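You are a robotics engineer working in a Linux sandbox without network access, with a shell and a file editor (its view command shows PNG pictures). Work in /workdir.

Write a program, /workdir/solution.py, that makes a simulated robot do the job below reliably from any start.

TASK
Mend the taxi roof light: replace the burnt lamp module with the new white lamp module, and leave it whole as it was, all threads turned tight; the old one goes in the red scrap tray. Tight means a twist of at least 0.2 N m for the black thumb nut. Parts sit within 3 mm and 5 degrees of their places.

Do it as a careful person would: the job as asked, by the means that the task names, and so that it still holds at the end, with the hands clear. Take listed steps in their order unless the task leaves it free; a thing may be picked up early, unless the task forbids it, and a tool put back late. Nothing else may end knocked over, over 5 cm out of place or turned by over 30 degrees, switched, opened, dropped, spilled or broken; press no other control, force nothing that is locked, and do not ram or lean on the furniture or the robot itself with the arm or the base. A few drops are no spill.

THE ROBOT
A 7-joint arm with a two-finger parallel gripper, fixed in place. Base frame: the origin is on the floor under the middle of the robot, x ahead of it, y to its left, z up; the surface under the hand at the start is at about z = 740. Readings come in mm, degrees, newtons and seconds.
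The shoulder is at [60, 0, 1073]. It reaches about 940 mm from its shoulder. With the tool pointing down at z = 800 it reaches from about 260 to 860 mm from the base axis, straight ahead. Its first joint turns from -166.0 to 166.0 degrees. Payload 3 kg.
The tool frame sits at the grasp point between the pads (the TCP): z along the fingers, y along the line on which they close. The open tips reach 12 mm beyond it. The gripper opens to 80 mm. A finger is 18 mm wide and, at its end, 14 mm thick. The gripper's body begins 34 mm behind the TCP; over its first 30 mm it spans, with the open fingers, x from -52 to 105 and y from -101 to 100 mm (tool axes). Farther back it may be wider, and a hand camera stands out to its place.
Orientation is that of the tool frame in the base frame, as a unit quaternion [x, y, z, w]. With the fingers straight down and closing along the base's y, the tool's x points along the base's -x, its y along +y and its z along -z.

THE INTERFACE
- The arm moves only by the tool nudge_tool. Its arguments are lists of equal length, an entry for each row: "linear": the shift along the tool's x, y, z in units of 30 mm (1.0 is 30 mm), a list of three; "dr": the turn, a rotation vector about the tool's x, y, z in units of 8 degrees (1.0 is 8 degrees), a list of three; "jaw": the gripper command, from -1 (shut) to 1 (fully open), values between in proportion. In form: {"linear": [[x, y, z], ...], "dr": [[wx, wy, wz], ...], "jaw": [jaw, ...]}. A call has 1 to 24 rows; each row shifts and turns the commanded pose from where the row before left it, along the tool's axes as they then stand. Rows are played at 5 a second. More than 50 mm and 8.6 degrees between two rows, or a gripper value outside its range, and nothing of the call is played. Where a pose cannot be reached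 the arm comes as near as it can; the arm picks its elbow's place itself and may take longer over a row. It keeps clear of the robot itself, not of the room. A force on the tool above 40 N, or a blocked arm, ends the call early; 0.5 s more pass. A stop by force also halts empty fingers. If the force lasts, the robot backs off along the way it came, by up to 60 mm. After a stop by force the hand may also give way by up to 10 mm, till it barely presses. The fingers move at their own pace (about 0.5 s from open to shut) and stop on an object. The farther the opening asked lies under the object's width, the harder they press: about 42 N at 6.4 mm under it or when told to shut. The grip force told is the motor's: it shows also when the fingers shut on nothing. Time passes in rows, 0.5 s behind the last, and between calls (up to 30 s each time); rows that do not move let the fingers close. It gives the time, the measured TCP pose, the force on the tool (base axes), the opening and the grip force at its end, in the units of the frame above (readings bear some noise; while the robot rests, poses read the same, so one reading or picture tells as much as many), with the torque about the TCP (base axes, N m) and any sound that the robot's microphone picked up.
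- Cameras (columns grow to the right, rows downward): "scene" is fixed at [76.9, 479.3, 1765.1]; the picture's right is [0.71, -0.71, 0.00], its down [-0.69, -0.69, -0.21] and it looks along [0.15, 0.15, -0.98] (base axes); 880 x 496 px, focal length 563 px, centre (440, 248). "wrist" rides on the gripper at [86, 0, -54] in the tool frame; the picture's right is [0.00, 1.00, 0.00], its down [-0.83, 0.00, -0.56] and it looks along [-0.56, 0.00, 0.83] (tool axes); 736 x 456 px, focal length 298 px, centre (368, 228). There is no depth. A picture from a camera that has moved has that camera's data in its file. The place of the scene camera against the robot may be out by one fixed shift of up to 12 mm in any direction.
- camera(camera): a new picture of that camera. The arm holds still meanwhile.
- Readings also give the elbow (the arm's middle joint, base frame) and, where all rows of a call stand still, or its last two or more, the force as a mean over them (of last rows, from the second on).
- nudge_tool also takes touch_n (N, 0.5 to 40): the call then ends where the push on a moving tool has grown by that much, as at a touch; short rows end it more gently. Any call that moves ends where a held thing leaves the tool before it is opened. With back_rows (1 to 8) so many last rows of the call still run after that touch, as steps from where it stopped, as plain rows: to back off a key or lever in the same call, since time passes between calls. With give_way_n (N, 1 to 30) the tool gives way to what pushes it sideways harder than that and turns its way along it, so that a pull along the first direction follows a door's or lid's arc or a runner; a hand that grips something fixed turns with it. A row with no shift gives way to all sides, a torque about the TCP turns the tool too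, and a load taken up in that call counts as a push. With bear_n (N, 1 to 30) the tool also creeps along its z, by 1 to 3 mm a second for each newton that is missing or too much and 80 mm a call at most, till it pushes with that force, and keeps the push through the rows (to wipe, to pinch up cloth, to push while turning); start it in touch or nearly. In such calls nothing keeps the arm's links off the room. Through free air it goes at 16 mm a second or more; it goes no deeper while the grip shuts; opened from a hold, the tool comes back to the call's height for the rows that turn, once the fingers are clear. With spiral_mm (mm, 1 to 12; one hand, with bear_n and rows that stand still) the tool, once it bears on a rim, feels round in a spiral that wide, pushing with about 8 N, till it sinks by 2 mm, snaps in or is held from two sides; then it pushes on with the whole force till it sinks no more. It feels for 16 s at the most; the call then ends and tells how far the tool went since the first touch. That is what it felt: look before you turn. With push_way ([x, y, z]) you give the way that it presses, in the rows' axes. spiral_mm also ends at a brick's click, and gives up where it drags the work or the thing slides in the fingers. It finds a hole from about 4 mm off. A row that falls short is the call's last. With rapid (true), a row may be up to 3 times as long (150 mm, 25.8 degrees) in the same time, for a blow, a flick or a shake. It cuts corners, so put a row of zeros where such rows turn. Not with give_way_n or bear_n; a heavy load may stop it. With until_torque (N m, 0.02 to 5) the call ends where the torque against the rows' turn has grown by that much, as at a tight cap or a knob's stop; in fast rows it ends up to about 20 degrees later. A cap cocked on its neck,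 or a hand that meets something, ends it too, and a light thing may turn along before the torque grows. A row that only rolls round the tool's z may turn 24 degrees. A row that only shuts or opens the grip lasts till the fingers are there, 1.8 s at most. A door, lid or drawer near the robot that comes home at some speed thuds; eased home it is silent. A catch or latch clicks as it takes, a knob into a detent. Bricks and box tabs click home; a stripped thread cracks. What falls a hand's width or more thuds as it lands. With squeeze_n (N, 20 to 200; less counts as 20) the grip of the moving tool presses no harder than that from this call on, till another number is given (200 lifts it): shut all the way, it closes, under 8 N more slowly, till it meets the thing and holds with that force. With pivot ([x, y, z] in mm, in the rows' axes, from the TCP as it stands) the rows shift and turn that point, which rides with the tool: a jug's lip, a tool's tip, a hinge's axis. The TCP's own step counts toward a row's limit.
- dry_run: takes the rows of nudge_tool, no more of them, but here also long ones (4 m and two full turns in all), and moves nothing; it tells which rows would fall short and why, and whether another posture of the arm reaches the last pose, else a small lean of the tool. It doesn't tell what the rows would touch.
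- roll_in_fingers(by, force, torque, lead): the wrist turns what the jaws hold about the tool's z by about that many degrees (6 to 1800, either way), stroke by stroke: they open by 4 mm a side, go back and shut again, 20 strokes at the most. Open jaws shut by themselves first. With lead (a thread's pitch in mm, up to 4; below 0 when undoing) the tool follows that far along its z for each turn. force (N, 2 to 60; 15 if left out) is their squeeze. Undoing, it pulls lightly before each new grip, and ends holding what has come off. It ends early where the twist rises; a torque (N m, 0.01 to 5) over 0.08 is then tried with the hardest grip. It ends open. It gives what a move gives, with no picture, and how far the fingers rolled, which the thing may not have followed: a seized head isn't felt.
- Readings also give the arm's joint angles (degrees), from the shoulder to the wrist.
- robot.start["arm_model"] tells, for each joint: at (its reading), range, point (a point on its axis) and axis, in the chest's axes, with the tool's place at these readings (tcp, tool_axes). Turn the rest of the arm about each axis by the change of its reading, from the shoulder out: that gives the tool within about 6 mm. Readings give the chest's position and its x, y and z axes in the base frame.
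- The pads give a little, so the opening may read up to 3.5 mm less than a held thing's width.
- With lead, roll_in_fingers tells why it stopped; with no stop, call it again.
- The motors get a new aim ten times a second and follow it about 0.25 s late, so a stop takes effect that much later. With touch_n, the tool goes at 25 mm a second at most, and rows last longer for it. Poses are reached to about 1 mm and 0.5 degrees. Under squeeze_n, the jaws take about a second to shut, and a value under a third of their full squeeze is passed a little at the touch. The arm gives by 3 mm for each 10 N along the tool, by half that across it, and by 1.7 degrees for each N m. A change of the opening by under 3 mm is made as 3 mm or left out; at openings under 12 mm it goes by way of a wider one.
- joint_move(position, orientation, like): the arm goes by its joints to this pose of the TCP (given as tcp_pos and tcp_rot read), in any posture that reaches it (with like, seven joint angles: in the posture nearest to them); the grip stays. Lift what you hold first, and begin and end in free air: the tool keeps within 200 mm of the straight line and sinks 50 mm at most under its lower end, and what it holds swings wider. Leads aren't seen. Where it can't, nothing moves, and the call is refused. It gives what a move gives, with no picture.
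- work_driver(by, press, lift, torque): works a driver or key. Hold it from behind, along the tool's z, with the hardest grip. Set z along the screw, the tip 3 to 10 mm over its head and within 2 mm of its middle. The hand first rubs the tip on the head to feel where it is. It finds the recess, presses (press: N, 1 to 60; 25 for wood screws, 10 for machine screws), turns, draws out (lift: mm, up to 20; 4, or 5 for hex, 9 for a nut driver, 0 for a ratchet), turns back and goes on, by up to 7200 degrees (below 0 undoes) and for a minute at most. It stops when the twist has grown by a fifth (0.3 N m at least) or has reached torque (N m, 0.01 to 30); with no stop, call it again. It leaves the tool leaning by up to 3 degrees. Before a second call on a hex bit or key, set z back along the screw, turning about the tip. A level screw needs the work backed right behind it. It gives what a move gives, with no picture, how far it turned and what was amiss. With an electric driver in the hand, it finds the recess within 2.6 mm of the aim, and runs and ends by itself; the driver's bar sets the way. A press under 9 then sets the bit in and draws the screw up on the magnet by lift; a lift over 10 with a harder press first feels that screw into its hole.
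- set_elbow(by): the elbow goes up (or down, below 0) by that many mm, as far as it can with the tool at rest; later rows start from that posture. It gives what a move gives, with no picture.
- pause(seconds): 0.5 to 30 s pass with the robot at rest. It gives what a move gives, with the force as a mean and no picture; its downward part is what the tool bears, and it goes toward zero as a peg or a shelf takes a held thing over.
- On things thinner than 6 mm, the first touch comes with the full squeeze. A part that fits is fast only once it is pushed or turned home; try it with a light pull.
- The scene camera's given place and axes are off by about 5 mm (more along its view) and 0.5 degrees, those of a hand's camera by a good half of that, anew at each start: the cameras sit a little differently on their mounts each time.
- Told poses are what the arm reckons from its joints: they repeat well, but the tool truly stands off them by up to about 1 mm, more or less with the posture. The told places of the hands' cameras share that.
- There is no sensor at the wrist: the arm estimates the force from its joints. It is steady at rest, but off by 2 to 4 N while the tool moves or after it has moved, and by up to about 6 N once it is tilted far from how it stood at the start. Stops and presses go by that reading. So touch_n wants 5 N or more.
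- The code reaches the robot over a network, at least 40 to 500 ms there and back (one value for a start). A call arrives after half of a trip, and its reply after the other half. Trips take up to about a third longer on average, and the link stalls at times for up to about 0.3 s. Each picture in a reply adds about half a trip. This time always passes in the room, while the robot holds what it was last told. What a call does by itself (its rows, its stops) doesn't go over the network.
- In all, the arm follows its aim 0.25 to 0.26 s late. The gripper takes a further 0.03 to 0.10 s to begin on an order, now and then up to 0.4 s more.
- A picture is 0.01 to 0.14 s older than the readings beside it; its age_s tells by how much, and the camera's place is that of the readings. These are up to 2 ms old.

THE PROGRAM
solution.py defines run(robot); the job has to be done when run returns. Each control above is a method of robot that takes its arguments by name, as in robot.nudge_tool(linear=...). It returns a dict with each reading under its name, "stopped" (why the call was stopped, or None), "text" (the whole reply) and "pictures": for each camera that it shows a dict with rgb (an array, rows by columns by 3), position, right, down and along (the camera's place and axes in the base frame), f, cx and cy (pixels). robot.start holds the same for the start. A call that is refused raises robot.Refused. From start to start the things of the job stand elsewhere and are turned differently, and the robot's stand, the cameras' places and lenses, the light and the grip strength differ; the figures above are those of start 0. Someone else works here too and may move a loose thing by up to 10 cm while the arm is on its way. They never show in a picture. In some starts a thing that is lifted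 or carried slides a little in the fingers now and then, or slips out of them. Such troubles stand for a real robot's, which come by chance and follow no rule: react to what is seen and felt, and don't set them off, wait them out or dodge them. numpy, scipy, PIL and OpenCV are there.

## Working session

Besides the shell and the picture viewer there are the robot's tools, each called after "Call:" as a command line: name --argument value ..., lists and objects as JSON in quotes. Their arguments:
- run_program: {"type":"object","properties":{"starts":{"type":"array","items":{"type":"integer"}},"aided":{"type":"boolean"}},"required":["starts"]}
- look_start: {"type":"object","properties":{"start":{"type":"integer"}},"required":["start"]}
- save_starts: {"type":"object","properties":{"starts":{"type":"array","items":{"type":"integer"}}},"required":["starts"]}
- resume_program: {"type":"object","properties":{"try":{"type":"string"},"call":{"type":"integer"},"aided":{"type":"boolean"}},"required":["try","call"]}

Start 0 reads:
clock: 0.0
tcp_pos: [322.6, 362.3, 1088.2]
tcp_rot: [-0.001, 1.0, 0.0, -0.001]
ft_force: [-0.1, -0.1, 0.0]
wrist_torque: [0.01, -0.02, 0.0]
gripper_width: 80.1
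grip_force: 0.0
joint angles: [60.7, -18.1, -6.2, 135.4, -2.1, 62.7, 55.7]
elbow: [58.0, -22.0, 1399.0]
chest position: [-0.0, 0.1, 1073.0]
chest axes: [[1.0, 0.0004, 0.0], [-0.0004, 1.0, 0.0], [0.0, 0.0, 1.0]]
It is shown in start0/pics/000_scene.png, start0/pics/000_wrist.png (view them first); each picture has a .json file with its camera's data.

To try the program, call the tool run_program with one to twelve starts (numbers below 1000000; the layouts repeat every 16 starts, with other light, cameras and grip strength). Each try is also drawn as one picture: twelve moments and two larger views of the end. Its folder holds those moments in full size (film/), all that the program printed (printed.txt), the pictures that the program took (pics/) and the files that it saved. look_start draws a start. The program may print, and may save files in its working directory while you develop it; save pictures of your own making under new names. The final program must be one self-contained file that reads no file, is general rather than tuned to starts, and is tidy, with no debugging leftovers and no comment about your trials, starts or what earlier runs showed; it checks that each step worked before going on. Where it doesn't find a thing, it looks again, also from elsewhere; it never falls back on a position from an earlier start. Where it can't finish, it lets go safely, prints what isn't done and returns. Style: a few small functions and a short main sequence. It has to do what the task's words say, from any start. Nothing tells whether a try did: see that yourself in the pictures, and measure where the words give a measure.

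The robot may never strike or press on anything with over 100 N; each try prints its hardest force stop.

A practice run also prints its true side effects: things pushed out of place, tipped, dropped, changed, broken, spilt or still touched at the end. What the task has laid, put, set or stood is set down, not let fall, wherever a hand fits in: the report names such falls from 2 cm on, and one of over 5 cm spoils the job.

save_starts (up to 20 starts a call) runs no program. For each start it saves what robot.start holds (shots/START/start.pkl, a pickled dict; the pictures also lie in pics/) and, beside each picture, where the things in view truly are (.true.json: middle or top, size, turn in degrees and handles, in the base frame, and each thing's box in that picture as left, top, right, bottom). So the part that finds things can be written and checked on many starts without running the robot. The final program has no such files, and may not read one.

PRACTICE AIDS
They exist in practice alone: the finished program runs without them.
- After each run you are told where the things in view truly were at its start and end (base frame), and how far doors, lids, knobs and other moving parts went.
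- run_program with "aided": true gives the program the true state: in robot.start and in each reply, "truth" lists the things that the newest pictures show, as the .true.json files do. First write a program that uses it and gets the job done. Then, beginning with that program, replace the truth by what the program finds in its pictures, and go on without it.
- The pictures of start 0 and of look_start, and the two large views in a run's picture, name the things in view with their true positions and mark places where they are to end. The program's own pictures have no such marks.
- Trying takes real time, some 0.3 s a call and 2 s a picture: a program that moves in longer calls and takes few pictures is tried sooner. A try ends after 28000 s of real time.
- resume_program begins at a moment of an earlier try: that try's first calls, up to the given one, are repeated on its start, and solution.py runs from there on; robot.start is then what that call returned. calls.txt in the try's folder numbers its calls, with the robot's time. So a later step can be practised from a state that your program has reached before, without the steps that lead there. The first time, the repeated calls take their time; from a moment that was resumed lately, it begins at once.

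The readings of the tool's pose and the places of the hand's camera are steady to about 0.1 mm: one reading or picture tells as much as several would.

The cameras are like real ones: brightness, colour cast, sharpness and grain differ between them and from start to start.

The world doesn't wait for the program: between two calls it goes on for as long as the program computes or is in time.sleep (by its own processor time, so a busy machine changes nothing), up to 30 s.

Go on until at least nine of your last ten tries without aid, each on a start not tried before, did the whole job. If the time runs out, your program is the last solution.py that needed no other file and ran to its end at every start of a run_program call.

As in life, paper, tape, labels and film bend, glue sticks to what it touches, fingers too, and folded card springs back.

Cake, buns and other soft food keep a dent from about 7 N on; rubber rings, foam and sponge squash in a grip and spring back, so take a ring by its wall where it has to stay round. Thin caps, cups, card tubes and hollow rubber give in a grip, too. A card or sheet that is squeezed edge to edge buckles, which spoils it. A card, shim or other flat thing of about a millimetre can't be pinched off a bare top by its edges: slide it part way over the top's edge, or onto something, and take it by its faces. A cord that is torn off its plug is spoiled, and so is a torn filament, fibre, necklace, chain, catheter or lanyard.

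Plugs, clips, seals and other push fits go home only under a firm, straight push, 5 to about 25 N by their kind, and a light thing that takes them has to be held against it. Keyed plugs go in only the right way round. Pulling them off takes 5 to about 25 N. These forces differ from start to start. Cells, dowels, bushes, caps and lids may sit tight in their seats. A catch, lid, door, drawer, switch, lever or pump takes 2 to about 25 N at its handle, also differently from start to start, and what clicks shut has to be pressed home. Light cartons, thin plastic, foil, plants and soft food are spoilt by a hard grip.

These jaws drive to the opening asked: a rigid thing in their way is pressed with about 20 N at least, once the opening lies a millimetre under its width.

```bash
cd /workdir; ls -laR . | head -50; cat start0/pics/*.json
```

```text
.:
total 16
drwxr-xr-x  4 agent agent 4096 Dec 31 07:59 .
drwxr-xr-x 22 root  root  4096 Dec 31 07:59 ..
drwxr-xr-x  2 agent agent 4096 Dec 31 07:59 pics
drwxr-xr-x  3 agent agent 4096 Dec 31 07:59 start0

./pics:
total 8
drwxr-xr-x 2 agent agent 4096 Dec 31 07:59 .
drwxr-xr-x 4 agent agent 4096 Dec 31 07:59 ..

./start0:
total 12
drwxr-xr-x 3 agent agent 4096 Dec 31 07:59 .
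drwxr-xr-x 4 agent agent 4096 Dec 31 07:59 ..
drwxr-xr-x 2 agent agent 4096 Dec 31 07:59 pics

./start0/pics:
total 1028
drwxr-xr-x 2 agent agent   4096 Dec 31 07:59 .
drwxr-xr-x 3 agent agent   4096 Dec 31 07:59 ..
-rw-r--r-- 1 agent agent    194 Jan  1  1970 000_scene.json
-rw-r--r-- 1 agent agent 535662 Jan  1  1970 000_scene.png
-rw-r--r-- 1 agent agent    193 Jan  1  1970 000_wrist.json
-rw-r--r-- 1 agent agent 496449 Jan  1  1970 000_wrist.png
{"position": [76.9, 479.3, 1765.1], "right": [0.7081, -0.7061, 0.0], "down": [-0.6901, -0.692, -0.2117], "along": [0.1495, 0.1499, -0.9773], "f": 562.6, "cx": 440.0, "cy": 248.0, "age_s": 0.028}{"position": [236.5, 362.1, 1142.8], "right": [-0.0022, 1.0, -0.0003], "down": [0.8272, 0.0019, 0.5619], "along": [0.5619, 0.001, -0.8272], "f": 298.3, "cx": 368.0, "cy": 228.0, "age_s": 0.042}
```

View /workdir/start0/pics/000_scene.png

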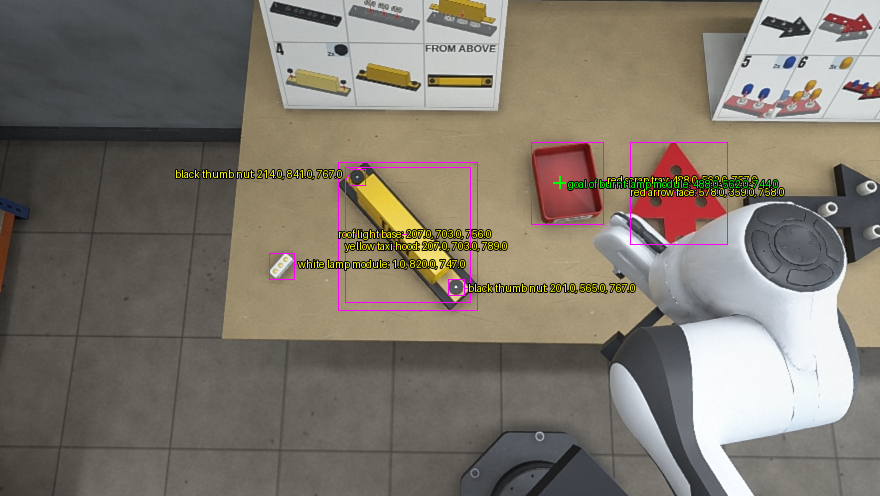

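View /workdir/start0/pics/000_wrist.png

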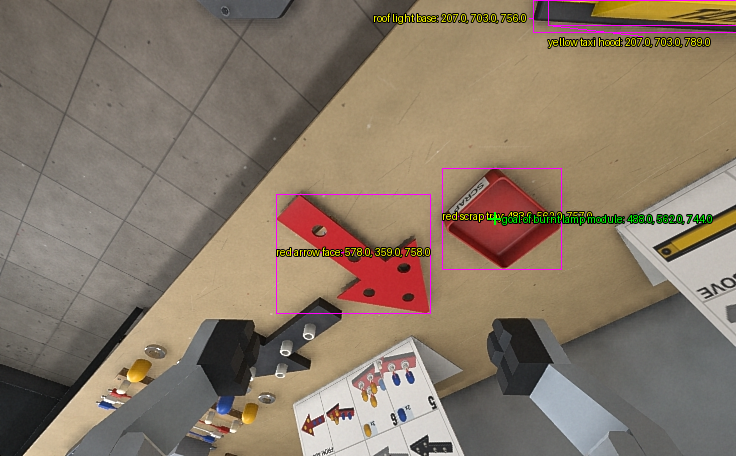

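Call:
save_starts --starts '[0,1,2,3,4,5,6,7,8,9,10,11,12,13,14,15]'

```text
shots/0: start.pkl, pics/000_scene.true.json, pics/000_wrist.true.json
shots/1: start.pkl, pics/000_scene.true.json, pics/000_wrist.true.json
shots/2: start.pkl, pics/000_scene.true.json, pics/000_wrist.true.json
shots/3: start.pkl, pics/000_scene.true.json, pics/000_wrist.true.json
shots/4: start.pkl, pics/000_scene.true.json, pics/000_wrist.true.json
shots/5: start.pkl, pics/000_scene.true.json, pics/000_wrist.true.json
shots/6: start.pkl, pics/000_scene.true.json, pics/000_wrist.true.json
shots/7: start.pkl, pics/000_scene.true.json, pics/000_wrist.true.json
shots/8: start.pkl, pics/000_scene.true.json, pics/000_wrist.true.json
shots/9: start.pkl, pics/000_scene.true.json, pics/000_wrist.true.json
shots/10: start.pkl, pics/000_scene.true.json, pics/000_wrist.true.json
shots/11: start.pkl, pics/000_scene.true.json, pics/000_wrist.true.json
shots/12: start.pkl, pics/000_scene.true.json, pics/000_wrist.true.json
shots/13: start.pkl, pics/000_scene.true.json, pics/000_wrist.true.json
shots/14: start.pkl, pics/000_scene.true.json, pics/000_wrist.true.json
shots/15: start.pkl, pics/000_scene.true.json, pics/000_wrist.true.json
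```

```bash
cd /workdir; ls -R shots | head -30; cat shots/0/pics/*.true.json; nproc; free -g; python3 -c "import cv2,scipy,numpy,sys;print(cv2.__version__,scipy.__version__,numpy.__version__,sys.version)"; pip list 2>/dev/null
```

```text
shots:
0
1
10
11
12
13
14
15
2
3
4
5
6
7
8
9

shots/0:
pics
start.pkl

shots/0/pics:
000_scene.json
000_scene.png
000_scene.true.json
000_wrist.json
000_wrist.png
000_wrist.true.json

{"time_s": 0.0, "things": [{"name": "roof light base", "centre": [207.0, 703.0, 756.0], "size": [320.0, 70.0, 32.0], "yaw": -93.0, "tilt": 0, "foot_top_z": [740.0, 772.0], "box": [338, 162, 477, 310]}, {"name": "yellow taxi hood", "centre": [207.0, 703.0, 789.0], "size": [312.0, 58.0, 70.0], "yaw": -93.0, "tilt": 0, "foot_top_z": [754.0, 824.0], "box": [345, 167, 470, 302]}, {"name": "white lamp module", "centre": [1.0, 820.0, 747.0], "size": [46.0, 18.0, 15.0], "yaw": -173.0, "tilt": 0, "foot_top_z": [740.0, 755.0], "box": [269, 253, 294, 279]}, {"name": "black thumb nut", "centre": [214.0, 841.0, 767.0], "size": [28.0, 27.0, 17.0], "yaw": -93.0, "tilt": 0, "foot_top_z": [759.0, 776.0], "box": [349, 169, 365, 185]}, {"name": "black thumb nut", "centre": [201.0, 565.0, 767.0], "size": [28.0, 27.0, 17.0], "yaw": -93.0, "tilt": 0, "foot_top_z": [759.0, 776.0], "box": [448, 279, 464, 295]}, {"name": "red scrap tray", "top": [488.0, 562.0, 744.0], "size": [104.0, 134.0], "yaw": -37.0}, {"name": "red arrow face", "centre": [578.0, 359.0, 758.0], "size": [330.0, 190.0, 5.0], "yaw": 45.0, "tilt": 0, "foot_top_z": [756.0, 761.0], "box": [630, 142, 727, 244]}, {"name": "red scrap tray", "centre": [488.0, 562.0, 757.0], "size": [110.0, 140.0, 35.0], "yaw": -37.0, "tilt": 0, "foot_top_z": [740.0, 775.0], "box": [531, 142, 603, 224]}]}{"time_s": 0.0, "things": [{"name":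 "roof light base", "centre": [207.0, 703.0, 756.0], "size": [320.0, 70.0, 32.0], "yaw": -93.0, "tilt": 0, "foot_top_z": [740.0, 772.0], "box": [533, 0, 736, 32]}, {"name": "yellow taxi hood", "centre": [207.0, 703.0, 789.0], "size": [312.0, 58.0, 70.0], "yaw": -93.0, "tilt": 0, "foot_top_z": [754.0, 824.0], "box": [548, 0, 736, 25]}, {"name": "white lamp module", "centre": [1.0, 820.0, 747.0], "size": [46.0, 18.0, 15.0], "yaw": -173.0, "tilt": 0, "foot_top_z": [740.0, 755.0]}, {"name": "black thumb nut", "centre": [214.0, 841.0, 767.0], "size": [28.0, 27.0, 17.0], "yaw": -93.0, "tilt": 0, "foot_top_z": [759.0, 776.0]}, {"name": "black thumb nut", "centre": [201.0, 565.0, 767.0], "size": [28.0, 27.0, 17.0], "yaw": -93.0, "tilt": 0, "foot_top_z": [759.0, 776.0]}, {"name": "red scrap tray", "top": [488.0, 562.0, 744.0], "size": [104.0, 134.0], "yaw": -37.0}, {"name": "red arrow face", "centre": [578.0, 359.0, 758.0], "size": [330.0, 190.0, 5.0], "yaw": 45.0, "tilt": 0, "foot_top_z": [756.0, 761.0], "box": [276, 194, 430, 313]}, {"name": "red scrap tray", "centre": [488.0, 562.0, 757.0], "size": [110.0, 140.0, 35.0], "yaw": -37.0, "tilt": 0, "foot_top_z": [740.0, 775.0], "box": [442, 168, 561, 269]}]}2
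               total        used        free      shared  buff/cache   available
Mem:               3           0           3           0           0           3
Swap:              0           0           0
4.12.0 1.16.1 2.3.5 3.13.15 (main, Aug  5 2026, 12:25:43) [GCC 15.3.0]
```

```bash
cd /workdir; mkdir -p dev; cat > dev/a.py <<'E'
import pickle,json,numpy as np,cv2
ims=[];w=[]
for s in range(16):
    d=pickle.load(open(f'shots/{s}/start.pkl','rb'))
    if s==0:
        for k,v in d.items():
            if k!='pictures': print(k,v)
    print('---',s,d['tcp_pos'],d['tcp_rot'],d['pictures']['scene']['position'],d['pictures']['scene']['along'],d['pictures']['scene']['f'],d['pictures']['wrist']['f'],d['chest position'])
    for t in json.load(open(f'shots/{s}/pics/000_scene.true.json'))['things']:
        print('  ',t)
    ims.append(d['pictures']['scene']['rgb'][:,:,::-1]); w.append(d['pictures']['wrist']['rgb'][:,:,::-1])
for k in range(4):
    a=ims[4*k:4*k+4]
    cv2.imwrite(f'dev/sc{k}.png',np.vstack([np.hstack(a[:2]),np.hstack(a[2:])]))
    a=w[4*k:4*k+4]
    cv2.imwrite(f'dev/wr{k}.png',np.vstack([np.hstack(a[:2]),np.hstack(a[2:])]))
E
python3 dev/a.py
```

```text
stopped None
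text clock: 0.0
tcp_pos: [322.6, 362.3, 1088.2]
tcp_rot: [-0.001, 1.0, 0.0, -0.001]
ft_force: [-0.1, -0.1, 0.0]
wrist_torque: [0.01, -0.02, 0.0]
gripper_width: 80.1
grip_force: 0.0
joint angles: [60.7, -18.1, -6.2, 135.4, -2.1, 62.7, 55.7]
elbow: [58.0, -22.0, 1399.0]
chest position: [-0.0, 0.1, 1073.0]
chest axes: [[1.0, 0.0004, 0.0], [-0.0004, 1.0, 0.0], [0.0, 0.0, 1.0]]
clock 0.0
tcp_pos [322.6, 362.3, 1088.2]
tcp_rot [-0.001, 1.0, 0.0, -0.001]
ft_force [-0.1, -0.1, 0.0]
wrist_torque [0.01, -0.02, 0.0]
gripper_width 80.1
grip_force 0.0
joint angles [60.7, -18.1, -6.2, 135.4, -2.1, 62.7, 55.7]
elbow [58.0, -22.0, 1399.0]
chest position [-0.0, 0.1, 1073.0]
chest axes [[1.0, 0.0004, 0.0], [-0.0004, 1.0, 0.0], [0.0, 0.0, 1.0]]
arm_model {'at': [60.71, -18.11, -6.24, 135.42, -2.13, 62.67, 55.71], 'range': [[-164.0, 164.0], [-99.0, 99.0], [-164.0, 164.0], [6.0, 174.0], [-164.0, 164.0], [-33.0, 179.0], [-209.0, 119.0]], 'point': [[60.0, 0.0, 0.0], [60.0, 0.0, 0.0], [11.9, -85.7, 300.3], [57.9, -22.1, 325.8], [273.6, 289.4, 222.4], [273.6, 289.4, 222.4], [323.0, 362.1, 115.3]], 'axis': [[0.0, 0.0, 1.0], [-0.8721, 0.4893, 0.0], [-0.1521, -0.2712, 0.9504], [-0.8164, 0.5765, 0.0338], [0.4994, 0.7342, -0.46], [-0.8266, 0.5628, 0.0009], [-0.0012, -0.0003, -1.0]], 'slides': [False, False, False, False, False, False, False], 'tcp': [322.9, 362.1, 15.3], 'tool_axes': [[-1.0, -0.0008, 0.0012], [-0.0008, 1.0, -0.0003], [-0.0012, -0.0003, -1.0]]}
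--- 0 [322.6, 362.3, 1088.2] [-0.001, 1.0, 0.0, -0.001] [  76.9  479.3 1765.1] [ 0.1495  0.1499 -0.9773] 562.6 298.3 [-0.0, 0.1, 1073.0]
   {'name': 'roof light base', 'centre': [207.0, 703.0, 756.0], 'size': [320.0, 70.0, 32.0], 'yaw': -93.0, 'tilt': 0, 'foot_top_z': [740.0, 772.0], 'box': [338, 162, 477, 310]}
   {'name': 'yellow taxi hood', 'centre': [207.0, 703.0, 789.0], 'size': [312.0, 58.0, 70.0], 'yaw': -93.0, 'tilt': 0, 'foot_top_z': [754.0, 824.0], 'box': [345, 167, 470, 302]}
   {'name': 'white lamp module', 'centre': [1.0, 820.0, 747.0], 'size': [46.0, 18.0, 15.0], 'yaw': -173.0, 'tilt': 0, 'foot_top_z': [740.0, 755.0], 'box': [269, 253, 294, 279]}
   {'name': 'black thumb nut', 'centre': [214.0, 841.0, 767.0], 'size': [28.0, 27.0, 17.0], 'yaw': -93.0, 'tilt': 0, 'foot_top_z': [759.0, 776.0], 'box': [349, 169, 365, 185]}
   {'name': 'black thumb nut', 'centre': [201.0, 565.0, 767.0], 'size': [28.0, 27.0, 17.0], 'yaw': -93.0, 'tilt': 0, 'foot_top_z': [759.0, 776.0], 'box': [448, 279, 464, 295]}
   {'name': 'red scrap tray', 'top': [488.0, 562.0, 744.0], 'size': [104.0, 134.0], 'yaw': -37.0}
   {'name': 'red arrow face', 'centre': [578.0, 359.0, 758.0], 'size': [330.0, 190.0, 5.0], 'yaw': 45.0, 'tilt': 0, 'foot_top_z': [756.0, 761.0], 'box': [630, 142, 727, 244]}
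   {'name': 'red scrap tray', 'centre': [488.0, 562.0, 757.0], 'size': [110.0, 140.0, 35.0], 'yaw': -37.0, 'tilt': 0, 'foot_top_z': [740.0, 775.0], 'box': [531, 142, 603, 224]}
--- 1 [359.5, 428.8, 1090.2] [0.0, 1.0, 0.0, 0.0] [ -18.9  609.9 2053.2] [ 0.2723  0.0654 -0.96  ] 681.4 298.3 [-0.2, -0.2, 1073.1]
   {'name': 'roof light base', 'centre': [290.0, 710.0, 756.0], 'size': [320.0, 70.0, 32.0], 'yaw': -19.0, 'tilt': 0, 'foot_top_z': [740.0, 772.0], 'box': [372, 207, 490, 357]}
   {'name': 'yellow taxi hood', 'centre': [290.0, 710.0, 789.0], 'size': [312.0, 58.0, 70.0], 'yaw': -19.0, 'tilt': 0, 'foot_top_z': [754.0, 824.0], 'box': [379, 211, 482, 350]}
   {'name': 'white lamp module', 'centre': [70.0, 694.0, 747.0], 'size': [46.0, 18.0, 15.0], 'yaw': 172.0, 'tilt': 0, 'foot_top_z': [740.0, 755.0], 'box': [403, 378, 420, 405]}
   {'name': 'black thumb nut', 'centre': [160.0, 756.0, 767.0], 'size': [28.0, 27.0, 17.0], 'yaw': -19.0, 'tilt': 0, 'foot_top_z': [759.0, 776.0], 'box': [384, 328, 399, 343]}
   {'name': 'black thumb nut', 'centre': [420.0, 664.0, 767.0], 'size': [28.0, 27.0, 17.0], 'yaw': -19.0, 'tilt': 0, 'foot_top_z': [759.0, 776.0], 'box': [463, 214, 477, 228]}
   {'name': 'red scrap tray', 'top': [567.0, 582.0, 744.0], 'size': [104.0, 134.0], 'yaw': -72.0}
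   {'name': 'red scrap tray', 'centre': [567.0, 582.0, 757.0], 'size': [110.0, 140.0, 35.0], 'yaw': -72.0, 'tilt': 0, 'foot_top_z': [740.0, 775.0], 'box': [496, 131, 556, 202]}
--- 2 [48.0, 452.5, 1050.0] [0.001, 1.0, 0.001, 0.0] [ 288.4  287.6 1699.3] [-0.0024  0.3876 -0.9218] 681.4 298.3 [-0.0, 0.2, 1073.0]
   {'name': 'roof light base', 'centre': [168.0, 688.0, 756.0], 'size': [320.0, 70.0, 32.0], 'yaw': 9.0, 'tilt': 0, 'foot_top_z': [740.0, 772.0], 'box': [252, 214, 468, 287]}
   {'name': 'yellow taxi hood', 'centre': [168.0, 688.0, 789.0], 'size': [312.0, 58.0, 70.0], 'yaw': 9.0, 'tilt': 0, 'foot_top_z': [754.0, 824.0], 'box': [254, 207, 464, 275]}
   {'name': 'white lamp module', 'centre': [79.0, 823.0, 747.0], 'size': [46.0, 18.0, 15.0], 'yaw': 55.0, 'tilt': 0, 'foot_top_z': [740.0, 755.0], 'box': [295, 157, 323, 186]}
   {'name': 'black thumb nut', 'centre': [31.0, 666.0, 767.0], 'size': [28.0, 27.0, 17.0], 'yaw': 9.0, 'tilt': 0, 'foot_top_z': [759.0, 776.0], 'box': [255, 246, 275, 267]}
   {'name': 'black thumb nut', 'centre': [304.0, 710.0, 767.0], 'size': [28.0, 27.0, 17.0], 'yaw': 9.0, 'tilt': 0, 'foot_top_z': [759.0, 776.0], 'box': [441, 221, 460, 241]}
   {'name': 'red scrap tray', 'top': [455.0, 541.0, 744.0], 'size': [104.0, 134.0], 'yaw': 170.0}
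--- 3 [80.2, 407.3, 1003.5] [0.004, 1.0, -0.001, -0.003] [ 145.9  465.3 1705.7] [ 0.1754  0.2036 -0.9632] 616.2 298.3 [0.1, 0.0, 1073.0]
   {'name': 'roof light base', 'centre': [295.0, 689.0, 756.0], 'size': [320.0, 70.0, 32.0], 'yaw': -93.0, 'tilt': 0, 'foot_top_z': [740.0, 772.0], 'box': [345, 156, 499, 330]}
   {'name': 'yellow taxi hood', 'centre': [295.0, 689.0, 789.0], 'size': [312.0, 58.0, 70.0], 'yaw': -93.0, 'tilt': 0, 'foot_top_z': [754.0, 824.0], 'box': [353, 161, 490, 321]}
   {'name': 'white lamp module', 'centre': [123.0, 806.0, 747.0], 'size': [46.0, 18.0, 15.0], 'yaw': 110.0, 'tilt': 0, 'foot_top_z': [740.0, 755.0], 'box': [276, 242, 307, 266]}
   {'name': 'black thumb nut', 'centre': [302.0, 827.0, 767.0], 'size': [28.0, 27.0, 17.0], 'yaw': -93.0, 'tilt': 0, 'foot_top_z': [759.0, 776.0], 'box': [359, 163, 376, 181]}
   {'name': 'black thumb nut', 'centre': [289.0, 551.0, 767.0], 'size': [28.0, 27.0, 17.0], 'yaw': -93.0, 'tilt': 0, 'foot_top_z': [759.0, 776.0], 'box': [465, 294, 483, 313]}
   {'name': 'red scrap tray', 'top': [441.0, 525.0, 744.0], 'size': [104.0, 134.0], 'yaw': -44.0}
--- 4 [174.7, 517.1, 1061.0] [-0.001, 1.0, 0.0, 0.001] [ 250.8  228.9 2022.4] [ 0.1234  0.322  -0.9387] 681.4 298.3 [0.1, -0.1, 1073.0]
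   {'name': 'roof light base', 'centre': [269.0, 692.0, 756.0], 'size': [320.0, 70.0, 32.0], 'yaw': -42.0, 'tilt': 0, 'foot_top_z': [740.0, 772.0], 'box': [297, 221, 448, 309]}
   {'name': 'yellow taxi hood', 'centre': [269.0, 692.0, 789.0], 'size': [312.0, 58.0, 70.0], 'yaw': -42.0, 'tilt': 0, 'foot_top_z': [754.0, 824.0], 'box': [299, 224, 443, 299]}
   {'name': 'white lamp module', 'centre': [202.0, 605.0, 747.0], 'size': [46.0, 18.0, 15.0], 'yaw': -54.0, 'tilt': 0, 'foot_top_z': [740.0, 755.0], 'box': [348, 313, 361, 326]}
   {'name': 'black thumb nut', 'centre': [167.0, 784.0, 767.0], 'size': [28.0, 27.0, 17.0], 'yaw': -42.0, 'tilt': 0, 'foot_top_z': [759.0, 776.0], 'box': [296, 229, 310, 238]}
   {'name': 'black thumb nut', 'centre': [371.0, 599.0, 767.0], 'size': [28.0, 27.0, 17.0], 'yaw': -42.0, 'tilt': 0, 'foot_top_z': [759.0, 776.0], 'box': [424, 278, 439, 293]}
   {'name': 'red scrap tray', 'top': [528.0, 515.0, 744.0], 'size': [104.0, 134.0], 'yaw': -117.0}
--- 5 [331.3, 450.7, 1059.6] [0.001, 1.0, 0.0, -0.001] [  33.9  547.4 1664.5] [ 0.3428  0.0134 -0.9393] 567.6 298.3 [-0.0, 0.0, 1073.1]
   {'name': 'roof light base', 'centre': [337.0, 616.0, 756.0], 'size': [320.0, 70.0, 32.0], 'yaw': -30.0, 'tilt': 0, 'foot_top_z': [740.0, 772.0], 'box': [337, 186, 474, 359]}
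   {'name': 'yellow taxi hood', 'centre': [337.0, 616.0, 789.0], 'size': [312.0, 58.0, 70.0], 'yaw': -30.0, 'tilt': 0, 'foot_top_z': [754.0, 824.0], 'box': [346, 190, 465, 351]}
   {'name': 'white lamp module', 'centre': [66.0, 595.0, 747.0], 'size': [46.0, 18.0, 15.0], 'yaw': -34.0, 'tilt': 0, 'foot_top_z': [740.0, 755.0], 'box': [398, 421, 425, 453]}
   {'name': 'black thumb nut', 'centre': [218.0, 684.0, 767.0], 'size': [28.0, 27.0, 17.0], 'yaw': -30.0, 'tilt': 0, 'foot_top_z': [759.0, 776.0], 'box': [351, 324, 370, 343]}
   {'name': 'black thumb nut', 'centre': [457.0, 548.0, 767.0], 'size': [28.0, 27.0, 17.0], 'yaw': -30.0, 'tilt': 0, 'foot_top_z': [759.0, 776.0], 'box': [443, 191, 459, 208]}
   {'name': 'red scrap tray', 'top': [472.0, 330.0, 744.0], 'size': [104.0, 134.0], 'yaw': 63.0}
   {'name': 'red scrap tray', 'centre': [472.0, 330.0, 757.0], 'size': [110.0, 140.0, 35.0], 'yaw': 63.0, 'tilt': 0, 'foot_top_z': [740.0, 775.0], 'box': [531, 193, 556, 234]}
   {'name': 'roof light leaflet', 'centre': [593.0, 674.0, 873.0], 'size': [420.0, 193.0, 265.0], 'yaw': -48.0, 'tilt': 0, 'foot_top_z': [740.0, 1005.0], 'box': [223, 0, 504, 241]}
--- 6 [-125.9, 468.2, 1069.7] [-0.001, 1.0, 0.0, 0.001] [ 351.7   17.3 2047.8] [-0.0811  0.3456 -0.9349] 681.4 298.3 [-0.1, -0.0, 1073.1]
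   {'name': 'roof light base', 'centre': [234.0, 590.0, 756.0], 'size': [320.0, 70.0, 32.0], 'yaw': 5.0, 'tilt': 0, 'foot_top_z': [740.0, 772.0], 'box': [369, 183, 525, 235]}
   {'name': 'yellow taxi hood', 'centre': [234.0, 590.0, 789.0], 'size': [312.0, 58.0, 70.0], 'yaw': 5.0, 'tilt': 0, 'foot_top_z': [754.0, 824.0], 'box': [372, 178, 523, 227]}
   {'name': 'white lamp module', 'centre': [147.0, 758.0, 747.0], 'size': [46.0, 18.0, 15.0], 'yaw': -75.0, 'tilt': 0, 'foot_top_z': [740.0, 755.0], 'box': [421, 121, 430, 143]}
   {'name': 'black thumb nut', 'centre': [97.0, 579.0, 767.0], 'size': [28.0, 27.0, 17.0], 'yaw': 5.0, 'tilt': 0, 'foot_top_z': [759.0, 776.0], 'box': [375, 188, 389, 202]}
   {'name': 'black thumb nut', 'centre': [372.0, 601.0, 767.0], 'size': [28.0, 27.0, 17.0], 'yaw': 5.0, 'tilt': 0, 'foot_top_z': [759.0, 776.0], 'box': [507, 206, 521, 220]}
   {'name': 'red scrap tray', 'top': [527.0, 387.0, 744.0], 'size': [104.0, 134.0], 'yaw': -15.0}
--- 7 [401.3, 219.3, 1078.3] [0.0, 1.0, 0.001, 0.001] [ -35.5  363.9 2034.5] [ 0.2704  0.2372 -0.9331] 681.4 298.3 [-0.1, 0.1, 1073.0]
   {'name': 'roof light base', 'centre': [254.0, 698.0, 756.0], 'size': [320.0, 70.0, 32.0], 'yaw': -44.0, 'tilt': 0, 'foot_top_z': [740.0, 772.0], 'box': [331, 257, 493, 304]}
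   {'name': 'yellow taxi hood', 'centre': [254.0, 698.0, 789.0], 'size': [312.0, 58.0, 70.0], 'yaw': -44.0, 'tilt': 0, 'foot_top_z': [754.0, 824.0], 'box': [333, 253, 491, 297]}
   {'name': 'white lamp module', 'centre': [114.0, 653.0, 747.0], 'size': [46.0, 18.0, 15.0], 'yaw': -173.0, 'tilt': 0, 'foot_top_z': [740.0, 755.0], 'box': [370, 333, 391, 359]}
   {'name': 'black thumb nut', 'centre': [155.0, 793.0, 767.0], 'size': [28.0, 27.0, 17.0], 'yaw': -44.0, 'tilt': 0, 'foot_top_z': [759.0, 776.0], 'box': [334, 274, 349, 289]}
   {'name': 'black thumb nut', 'centre': [353.0, 602.0, 767.0], 'size': [28.0, 27.0, 17.0], 'yaw': -44.0, 'tilt': 0, 'foot_top_z': [759.0, 776.0], 'box': [474, 263, 488, 278]}
   {'name': 'red scrap tray', 'top': [487.0, 580.0, 744.0], 'size': [104.0, 134.0], 'yaw': -35.0}
   {'name': 'red arrow face', 'centre': [613.0, 323.0, 758.0], 'size': [330.0, 190.0, 5.0], 'yaw': 45.0, 'tilt': 0, 'foot_top_z': [756.0, 761.0], 'box': [623, 193, 717, 334]}
--- 8 [72.7, 531.7, 1029.2] [0.0, 1.0, 0.0, 0.0] [-399.6  927.9 1742. ] [ 0.6338 -0.2635 -0.7272] 681.4 298.3 [-0.1, 0.0, 1072.9]
   {'name': 'roof light base', 'centre': [343.0, 631.0, 756.0], 'size': [320.0, 70.0, 32.0], 'yaw': -83.0, 'tilt': 0, 'foot_top_z': [740.0, 772.0], 'box': [348, 258, 507, 352]}
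   {'name': 'yellow taxi hood', 'centre': [343.0, 631.0, 789.0], 'size': [312.0, 58.0, 70.0], 'yaw': -83.0, 'tilt': 0, 'foot_top_z': [754.0, 824.0], 'box': [353, 249, 507, 340]}
   {'name': 'white lamp module', 'centre': [101.0, 646.0, 747.0], 'size': [46.0, 18.0, 15.0], 'yaw': -127.0, 'tilt': 0, 'foot_top_z': [740.0, 755.0], 'box': [466, 401, 495, 421]}
   {'name': 'black thumb nut', 'centre': [327.0, 768.0, 767.0], 'size': [28.0, 27.0, 17.0], 'yaw': -83.0, 'tilt': 0, 'foot_top_z': [759.0, 776.0], 'box': [357, 316, 373, 332]}
   {'name': 'black thumb nut', 'centre': [358.0, 494.0, 767.0], 'size': [28.0, 27.0, 17.0], 'yaw': -83.0, 'tilt': 0, 'foot_top_z': [759.0, 776.0], 'box': [489, 260, 503, 275]}
   {'name': 'red scrap tray', 'top': [566.0, 496.0, 744.0], 'size': [104.0, 134.0], 'yaw': -36.0}
--- 9 [101.3, 454.6, 1048.6] [-0.004, 1.0, -0.002, 0.003] [ 225.3  392.5 1719.7] [ 0.2186  0.1161 -0.9689] 588.7 298.3 [0.1, 0.2, 1073.0]
   {'name': 'roof light base', 'centre': [400.0, 602.0, 756.0], 'size': [320.0, 70.0, 32.0], 'yaw': -91.0, 'tilt': 0, 'foot_top_z': [740.0, 772.0], 'box': [292, 186, 474, 308]}
   {'name': 'yellow taxi hood', 'centre': [400.0, 602.0, 789.0], 'size': [312.0, 58.0, 70.0], 'yaw': -91.0, 'tilt': 0, 'foot_top_z': [754.0, 824.0], 'box': [298, 193, 468, 297]}
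   {'name': 'white lamp module', 'centre': [263.0, 811.0, 747.0], 'size': [46.0, 18.0, 15.0], 'yaw': -75.0, 'tilt': 0, 'foot_top_z': [740.0, 755.0], 'box': [219, 251, 250, 268]}
   {'name': 'black thumb nut', 'centre': [403.0, 740.0, 767.0], 'size': [28.0, 27.0, 17.0], 'yaw': -91.0, 'tilt': 0, 'foot_top_z': [759.0, 776.0], 'box': [302, 195, 319, 213]}
   {'name': 'black thumb nut', 'centre': [397.0, 464.0, 767.0], 'size': [28.0, 27.0, 17.0], 'yaw': -91.0, 'tilt': 0, 'foot_top_z': [759.0, 776.0], 'box': [445, 272, 462, 290]}
   {'name': 'red scrap tray', 'top': [510.0, 328.0, 744.0], 'size': [104.0, 134.0], 'yaw': -37.0}
--- 10 [-39.3, 408.6, 1056.4] [-0.001, 1.0, 0.0, -0.001] [ 111.2  511.5 1777.1] [ 0.1966  0.1445 -0.9698] 659.6 298.3 [-0.2, 0.1, 1073.1]
   {'name': 'roof light base', 'centre': [235.0, 703.0, 756.0], 'size': [320.0, 70.0, 32.0], 'yaw': -50.0, 'tilt': 0, 'foot_top_z': [740.0, 772.0], 'box': [286, 250, 489, 306]}
   {'name': 'yellow taxi hood', 'centre': [235.0, 703.0, 789.0], 'size': [312.0, 58.0, 70.0], 'yaw': -50.0, 'tilt': 0, 'foot_top_z': [754.0, 824.0], 'box': [287, 251, 486, 299]}
   {'name': 'white lamp module', 'centre': [64.0, 659.0, 747.0], 'size': [46.0, 18.0, 15.0], 'yaw': -114.0, 'tilt': 0, 'foot_top_z': [740.0, 755.0], 'box': [330, 367, 354, 399]}
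   {'name': 'black thumb nut', 'centre': [146.0, 809.0, 767.0], 'size': [28.0, 27.0, 17.0], 'yaw': -50.0, 'tilt': 0, 'foot_top_z': [759.0, 776.0], 'box': [288, 271, 307, 290]}
   {'name': 'black thumb nut', 'centre': [324.0, 598.0, 767.0], 'size': [28.0, 27.0, 17.0], 'yaw': -50.0, 'tilt': 0, 'foot_top_z': [759.0, 776.0], 'box': [466, 260, 484, 279]}
   {'name': 'red scrap tray', 'top': [520.0, 602.0, 744.0], 'size': [104.0, 134.0], 'yaw': -76.0}
--- 11 [-201.1, 507.6, 1055.4] [0.0, 1.0, 0.0, 0.0] [  61.8  386.2 1762.7] [ 0.1864  0.1189 -0.9752] 554.2 298.3 [0.1, -0.0, 1073.1]
   {'name': 'roof light base', 'centre': [104.0, 574.0, 756.0], 'size': [320.0, 70.0, 32.0], 'yaw': -50.0, 'tilt': 0, 'foot_top_z': [740.0, 772.0], 'box': [274, 266, 451, 326]}
   {'name': 'yellow taxi hood', 'centre': [104.0, 574.0, 789.0], 'size': [312.0, 58.0, 70.0], 'yaw': -50.0, 'tilt': 0, 'foot_top_z': [754.0, 824.0], 'box': [275, 271, 448, 318]}
   {'name': 'white lamp module', 'centre': [242.0, 559.0, 747.0], 'size': [46.0, 18.0, 15.0], 'yaw': -18.0, 'tilt': 0, 'foot_top_z': [740.0, 755.0], 'box': [398, 227, 423, 250]}
   {'name': 'black thumb nut', 'centre': [15.0, 679.0, 767.0], 'size': [28.0, 27.0, 17.0], 'yaw': -50.0, 'tilt': 0, 'foot_top_z': [759.0, 776.0], 'box': [276, 296, 292, 312]}
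   {'name': 'black thumb nut', 'centre': [193.0, 469.0, 767.0], 'size': [28.0, 27.0, 17.0], 'yaw': -50.0, 'tilt': 0, 'foot_top_z': [759.0, 776.0], 'box': [429, 276, 444, 292]}
   {'name': 'red scrap tray', 'top': [405.0, 461.0, 744.0], 'size': [104.0, 134.0], 'yaw': 19.0}
--- 12 [491.2, 259.9, 1087.1] [0.001, 1.0, 0.001, 0.001] [ 229.1  405.6 1757.5] [ 0.0115  0.1731 -0.9848] 511.2 298.3 [-0.0, 0.1, 1073.1]
   {'name': 'roof light base', 'centre': [223.0, 669.0, 756.0], 'size': [320.0, 70.0, 32.0], 'yaw': -18.0, 'tilt': 0, 'foot_top_z': [740.0, 772.0], 'box': [346, 171, 506, 242]}
   {'name': 'yellow taxi hood', 'centre': [223.0, 669.0, 789.0], 'size': [312.0, 58.0, 70.0], 'yaw': -18.0, 'tilt': 0, 'foot_top_z': [754.0, 824.0], 'box': [349, 173, 503, 232]}
   {'name': 'white lamp module', 'centre': [63.0, 840.0, 747.0], 'size': [46.0, 18.0, 15.0], 'yaw': 148.0, 'tilt': 0, 'foot_top_z': [740.0, 755.0], 'box': [332, 122, 356, 141]}
   {'name': 'black thumb nut', 'centre': [92.0, 712.0, 767.0], 'size': [28.0, 27.0, 17.0], 'yaw': -18.0, 'tilt': 0, 'foot_top_z': [759.0, 776.0], 'box': [351, 179, 366, 194]}
   {'name': 'black thumb nut', 'centre': [354.0, 627.0, 767.0], 'size': [28.0, 27.0, 17.0], 'yaw': -18.0, 'tilt': 0, 'foot_top_z': [759.0, 776.0], 'box': [486, 212, 501, 227]}
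   {'name': 'red scrap tray', 'top': [410.0, 442.0, 744.0], 'size': [104.0, 134.0], 'yaw': -53.0}
   {'name': 'red arrow face', 'centre': [613.0, 323.0, 758.0], 'size': [330.0, 190.0, 5.0], 'yaw': 45.0, 'tilt': 0, 'foot_top_z': [756.0, 761.0], 'box': [588, 301, 695, 409]}
   {'name': 'red scrap tray', 'centre': [410.0, 442.0, 757.0], 'size': [110.0, 140.0, 35.0], 'yaw': -53.0, 'tilt': 0, 'foot_top_z': [740.0, 775.0], 'box': [485, 268, 575, 356]}
--- 13 [295.9, 382.2, 1010.9] [0.0, 1.0, 0.0, 0.0] [ 229.8  412.4 1706.8] [ 0.1507  0.2787 -0.9485] 631.4 298.3 [-0.0, -0.1, 1073.0]
   {'name': 'roof light base', 'centre': [294.0, 689.0, 756.0], 'size': [320.0, 70.0, 32.0], 'yaw': -4.0, 'tilt': 0, 'foot_top_z': [740.0, 772.0], 'box': [284, 208, 490, 328]}
   {'name': 'yellow taxi hood', 'centre': [294.0, 689.0, 789.0], 'size': [312.0, 58.0, 70.0], 'yaw': -4.0, 'tilt': 0, 'foot_top_z': [754.0, 824.0], 'box': [289, 213, 484, 316]}
   {'name': 'white lamp module', 'centre': [181.0, 840.0, 747.0], 'size': [46.0, 18.0, 15.0], 'yaw': -81.0, 'tilt': 0, 'foot_top_z': [740.0, 755.0], 'box': [269, 204, 296, 234]}
   {'name': 'black thumb nut', 'centre': [156.0, 699.0, 767.0], 'size': [28.0, 27.0, 17.0], 'yaw': -4.0, 'tilt': 0, 'foot_top_z': [759.0, 776.0], 'box': [292, 289, 313, 308]}
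   {'name': 'black thumb nut', 'centre': [432.0, 679.0, 767.0], 'size': [28.0, 27.0, 17.0], 'yaw': -4.0, 'tilt': 0, 'foot_top_z': [759.0, 776.0], 'box': [460, 218, 478, 237]}
   {'name': 'red scrap tray', 'top': [533.0, 576.0, 744.0], 'size': [104.0, 134.0], 'yaw': 162.0}
   {'name': 'red scrap tray', 'centre': [533.0, 576.0, 757.0], 'size': [110.0, 140.0, 35.0], 'yaw': 162.0, 'tilt': 0, 'foot_top_z': [740.0, 775.0], 'box': [514, 205, 605, 306]}
--- 14 [438.9, 206.9, 1029.1] [-0.001, 1.0, 0.0, 0.0] [ 199.7  333.2 1710.5] [ 0.1997  0.3482 -0.9159] 681.4 298.3 [0.2, -0.1, 1072.9]
   {'name': 'roof light base', 'centre': [327.0, 724.0, 756.0], 'size': [320.0, 70.0, 32.0], 'yaw': 2.0, 'tilt': 0, 'foot_top_z': [740.0, 772.0], 'box': [282, 187, 486, 326]}
   {'name': 'yellow taxi hood', 'centre': [327.0, 724.0, 789.0], 'size': [312.0, 58.0, 70.0], 'yaw': 2.0, 'tilt': 0, 'foot_top_z': [754.0, 824.0], 'box': [289, 189, 479, 313]}
   {'name': 'white lamp module', 'centre': [214.0, 851.0, 747.0], 'size': [46.0, 18.0, 15.0], 'yaw': 64.0, 'tilt': 0, 'foot_top_z': [740.0, 755.0], 'box': [277, 207, 291, 238]}
   {'name': 'black thumb nut', 'centre': [189.0, 720.0, 767.0], 'size': [28.0, 27.0, 17.0], 'yaw': 2.0, 'tilt': 0, 'foot_top_z': [759.0, 776.0], 'box': [293, 283, 313, 304]}
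   {'name': 'black thumb nut', 'centre': [465.0, 729.0, 767.0], 'size': [28.0, 27.0, 17.0], 'yaw': 2.0, 'tilt': 0, 'foot_top_z': [759.0, 776.0], 'box': [454, 194, 472, 214]}
   {'name': 'red scrap tray', 'top': [505.0, 546.0, 744.0], 'size': [104.0, 134.0], 'yaw': -38.0}
   {'name': 'red arrow face', 'centre': [719.0, 288.0, 758.0], 'size': [330.0, 190.0, 5.0], 'yaw': 45.0, 'tilt': 0, 'foot_top_z': [756.0, 761.0], 'box': [712, 262, 850, 464]}
   {'name': 'red scrap tray', 'centre': [505.0, 546.0, 757.0], 'size': [110.0, 140.0, 35.0], 'yaw': -38.0, 'tilt': 0, 'foot_top_z': [740.0, 775.0], 'box': [508, 240, 592, 344]}
--- 15 [385.0, 406.2, 1056.0] [0.001, 1.0, 0.0, -0.001] [ 354.4   50.1 1711.9] [ 0.3519  0.0942 -0.9313] 638.1 298.3 [0.0, 0.1, 1073.0]
   {'name': 'roof light base', 'centre': [682.0, 231.0, 756.0], 'size': [320.0, 70.0, 32.0], 'yaw': -94.0, 'tilt': 0, 'foot_top_z': [740.0, 772.0], 'box': [283, 210, 484, 308]}
   {'name': 'yellow taxi hood', 'centre': [682.0, 231.0, 789.0], 'size': [312.0, 58.0, 70.0], 'yaw': -94.0, 'tilt': 0, 'foot_top_z': [754.0, 824.0], 'box': [288, 209, 479, 296]}
   {'name': 'white lamp module', 'centre': [768.0, 206.0, 747.0], 'size': [46.0, 18.0, 15.0], 'yaw': 73.0, 'tilt': 0, 'foot_top_z': [740.0, 755.0], 'box': [398, 202, 427, 226]}
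   {'name': 'black thumb nut', 'centre': [690.0, 369.0, 767.0], 'size': [28.0, 27.0, 17.0], 'yaw': -94.0, 'tilt': 0, 'foot_top_z': [759.0, 776.0], 'box': [291, 219, 310, 237]}
   {'name': 'black thumb nut', 'centre': [673.0, 94.0, 767.0], 'size': [28.0, 27.0, 17.0], 'yaw': -94.0, 'tilt': 0, 'foot_top_z': [759.0, 776.0], 'box': [456, 270, 475, 288]}
   {'name': 'red scrap tray', 'top': [685.0, -89.0, 744.0], 'size': [104.0, 134.0], 'yaw': -91.0}
```

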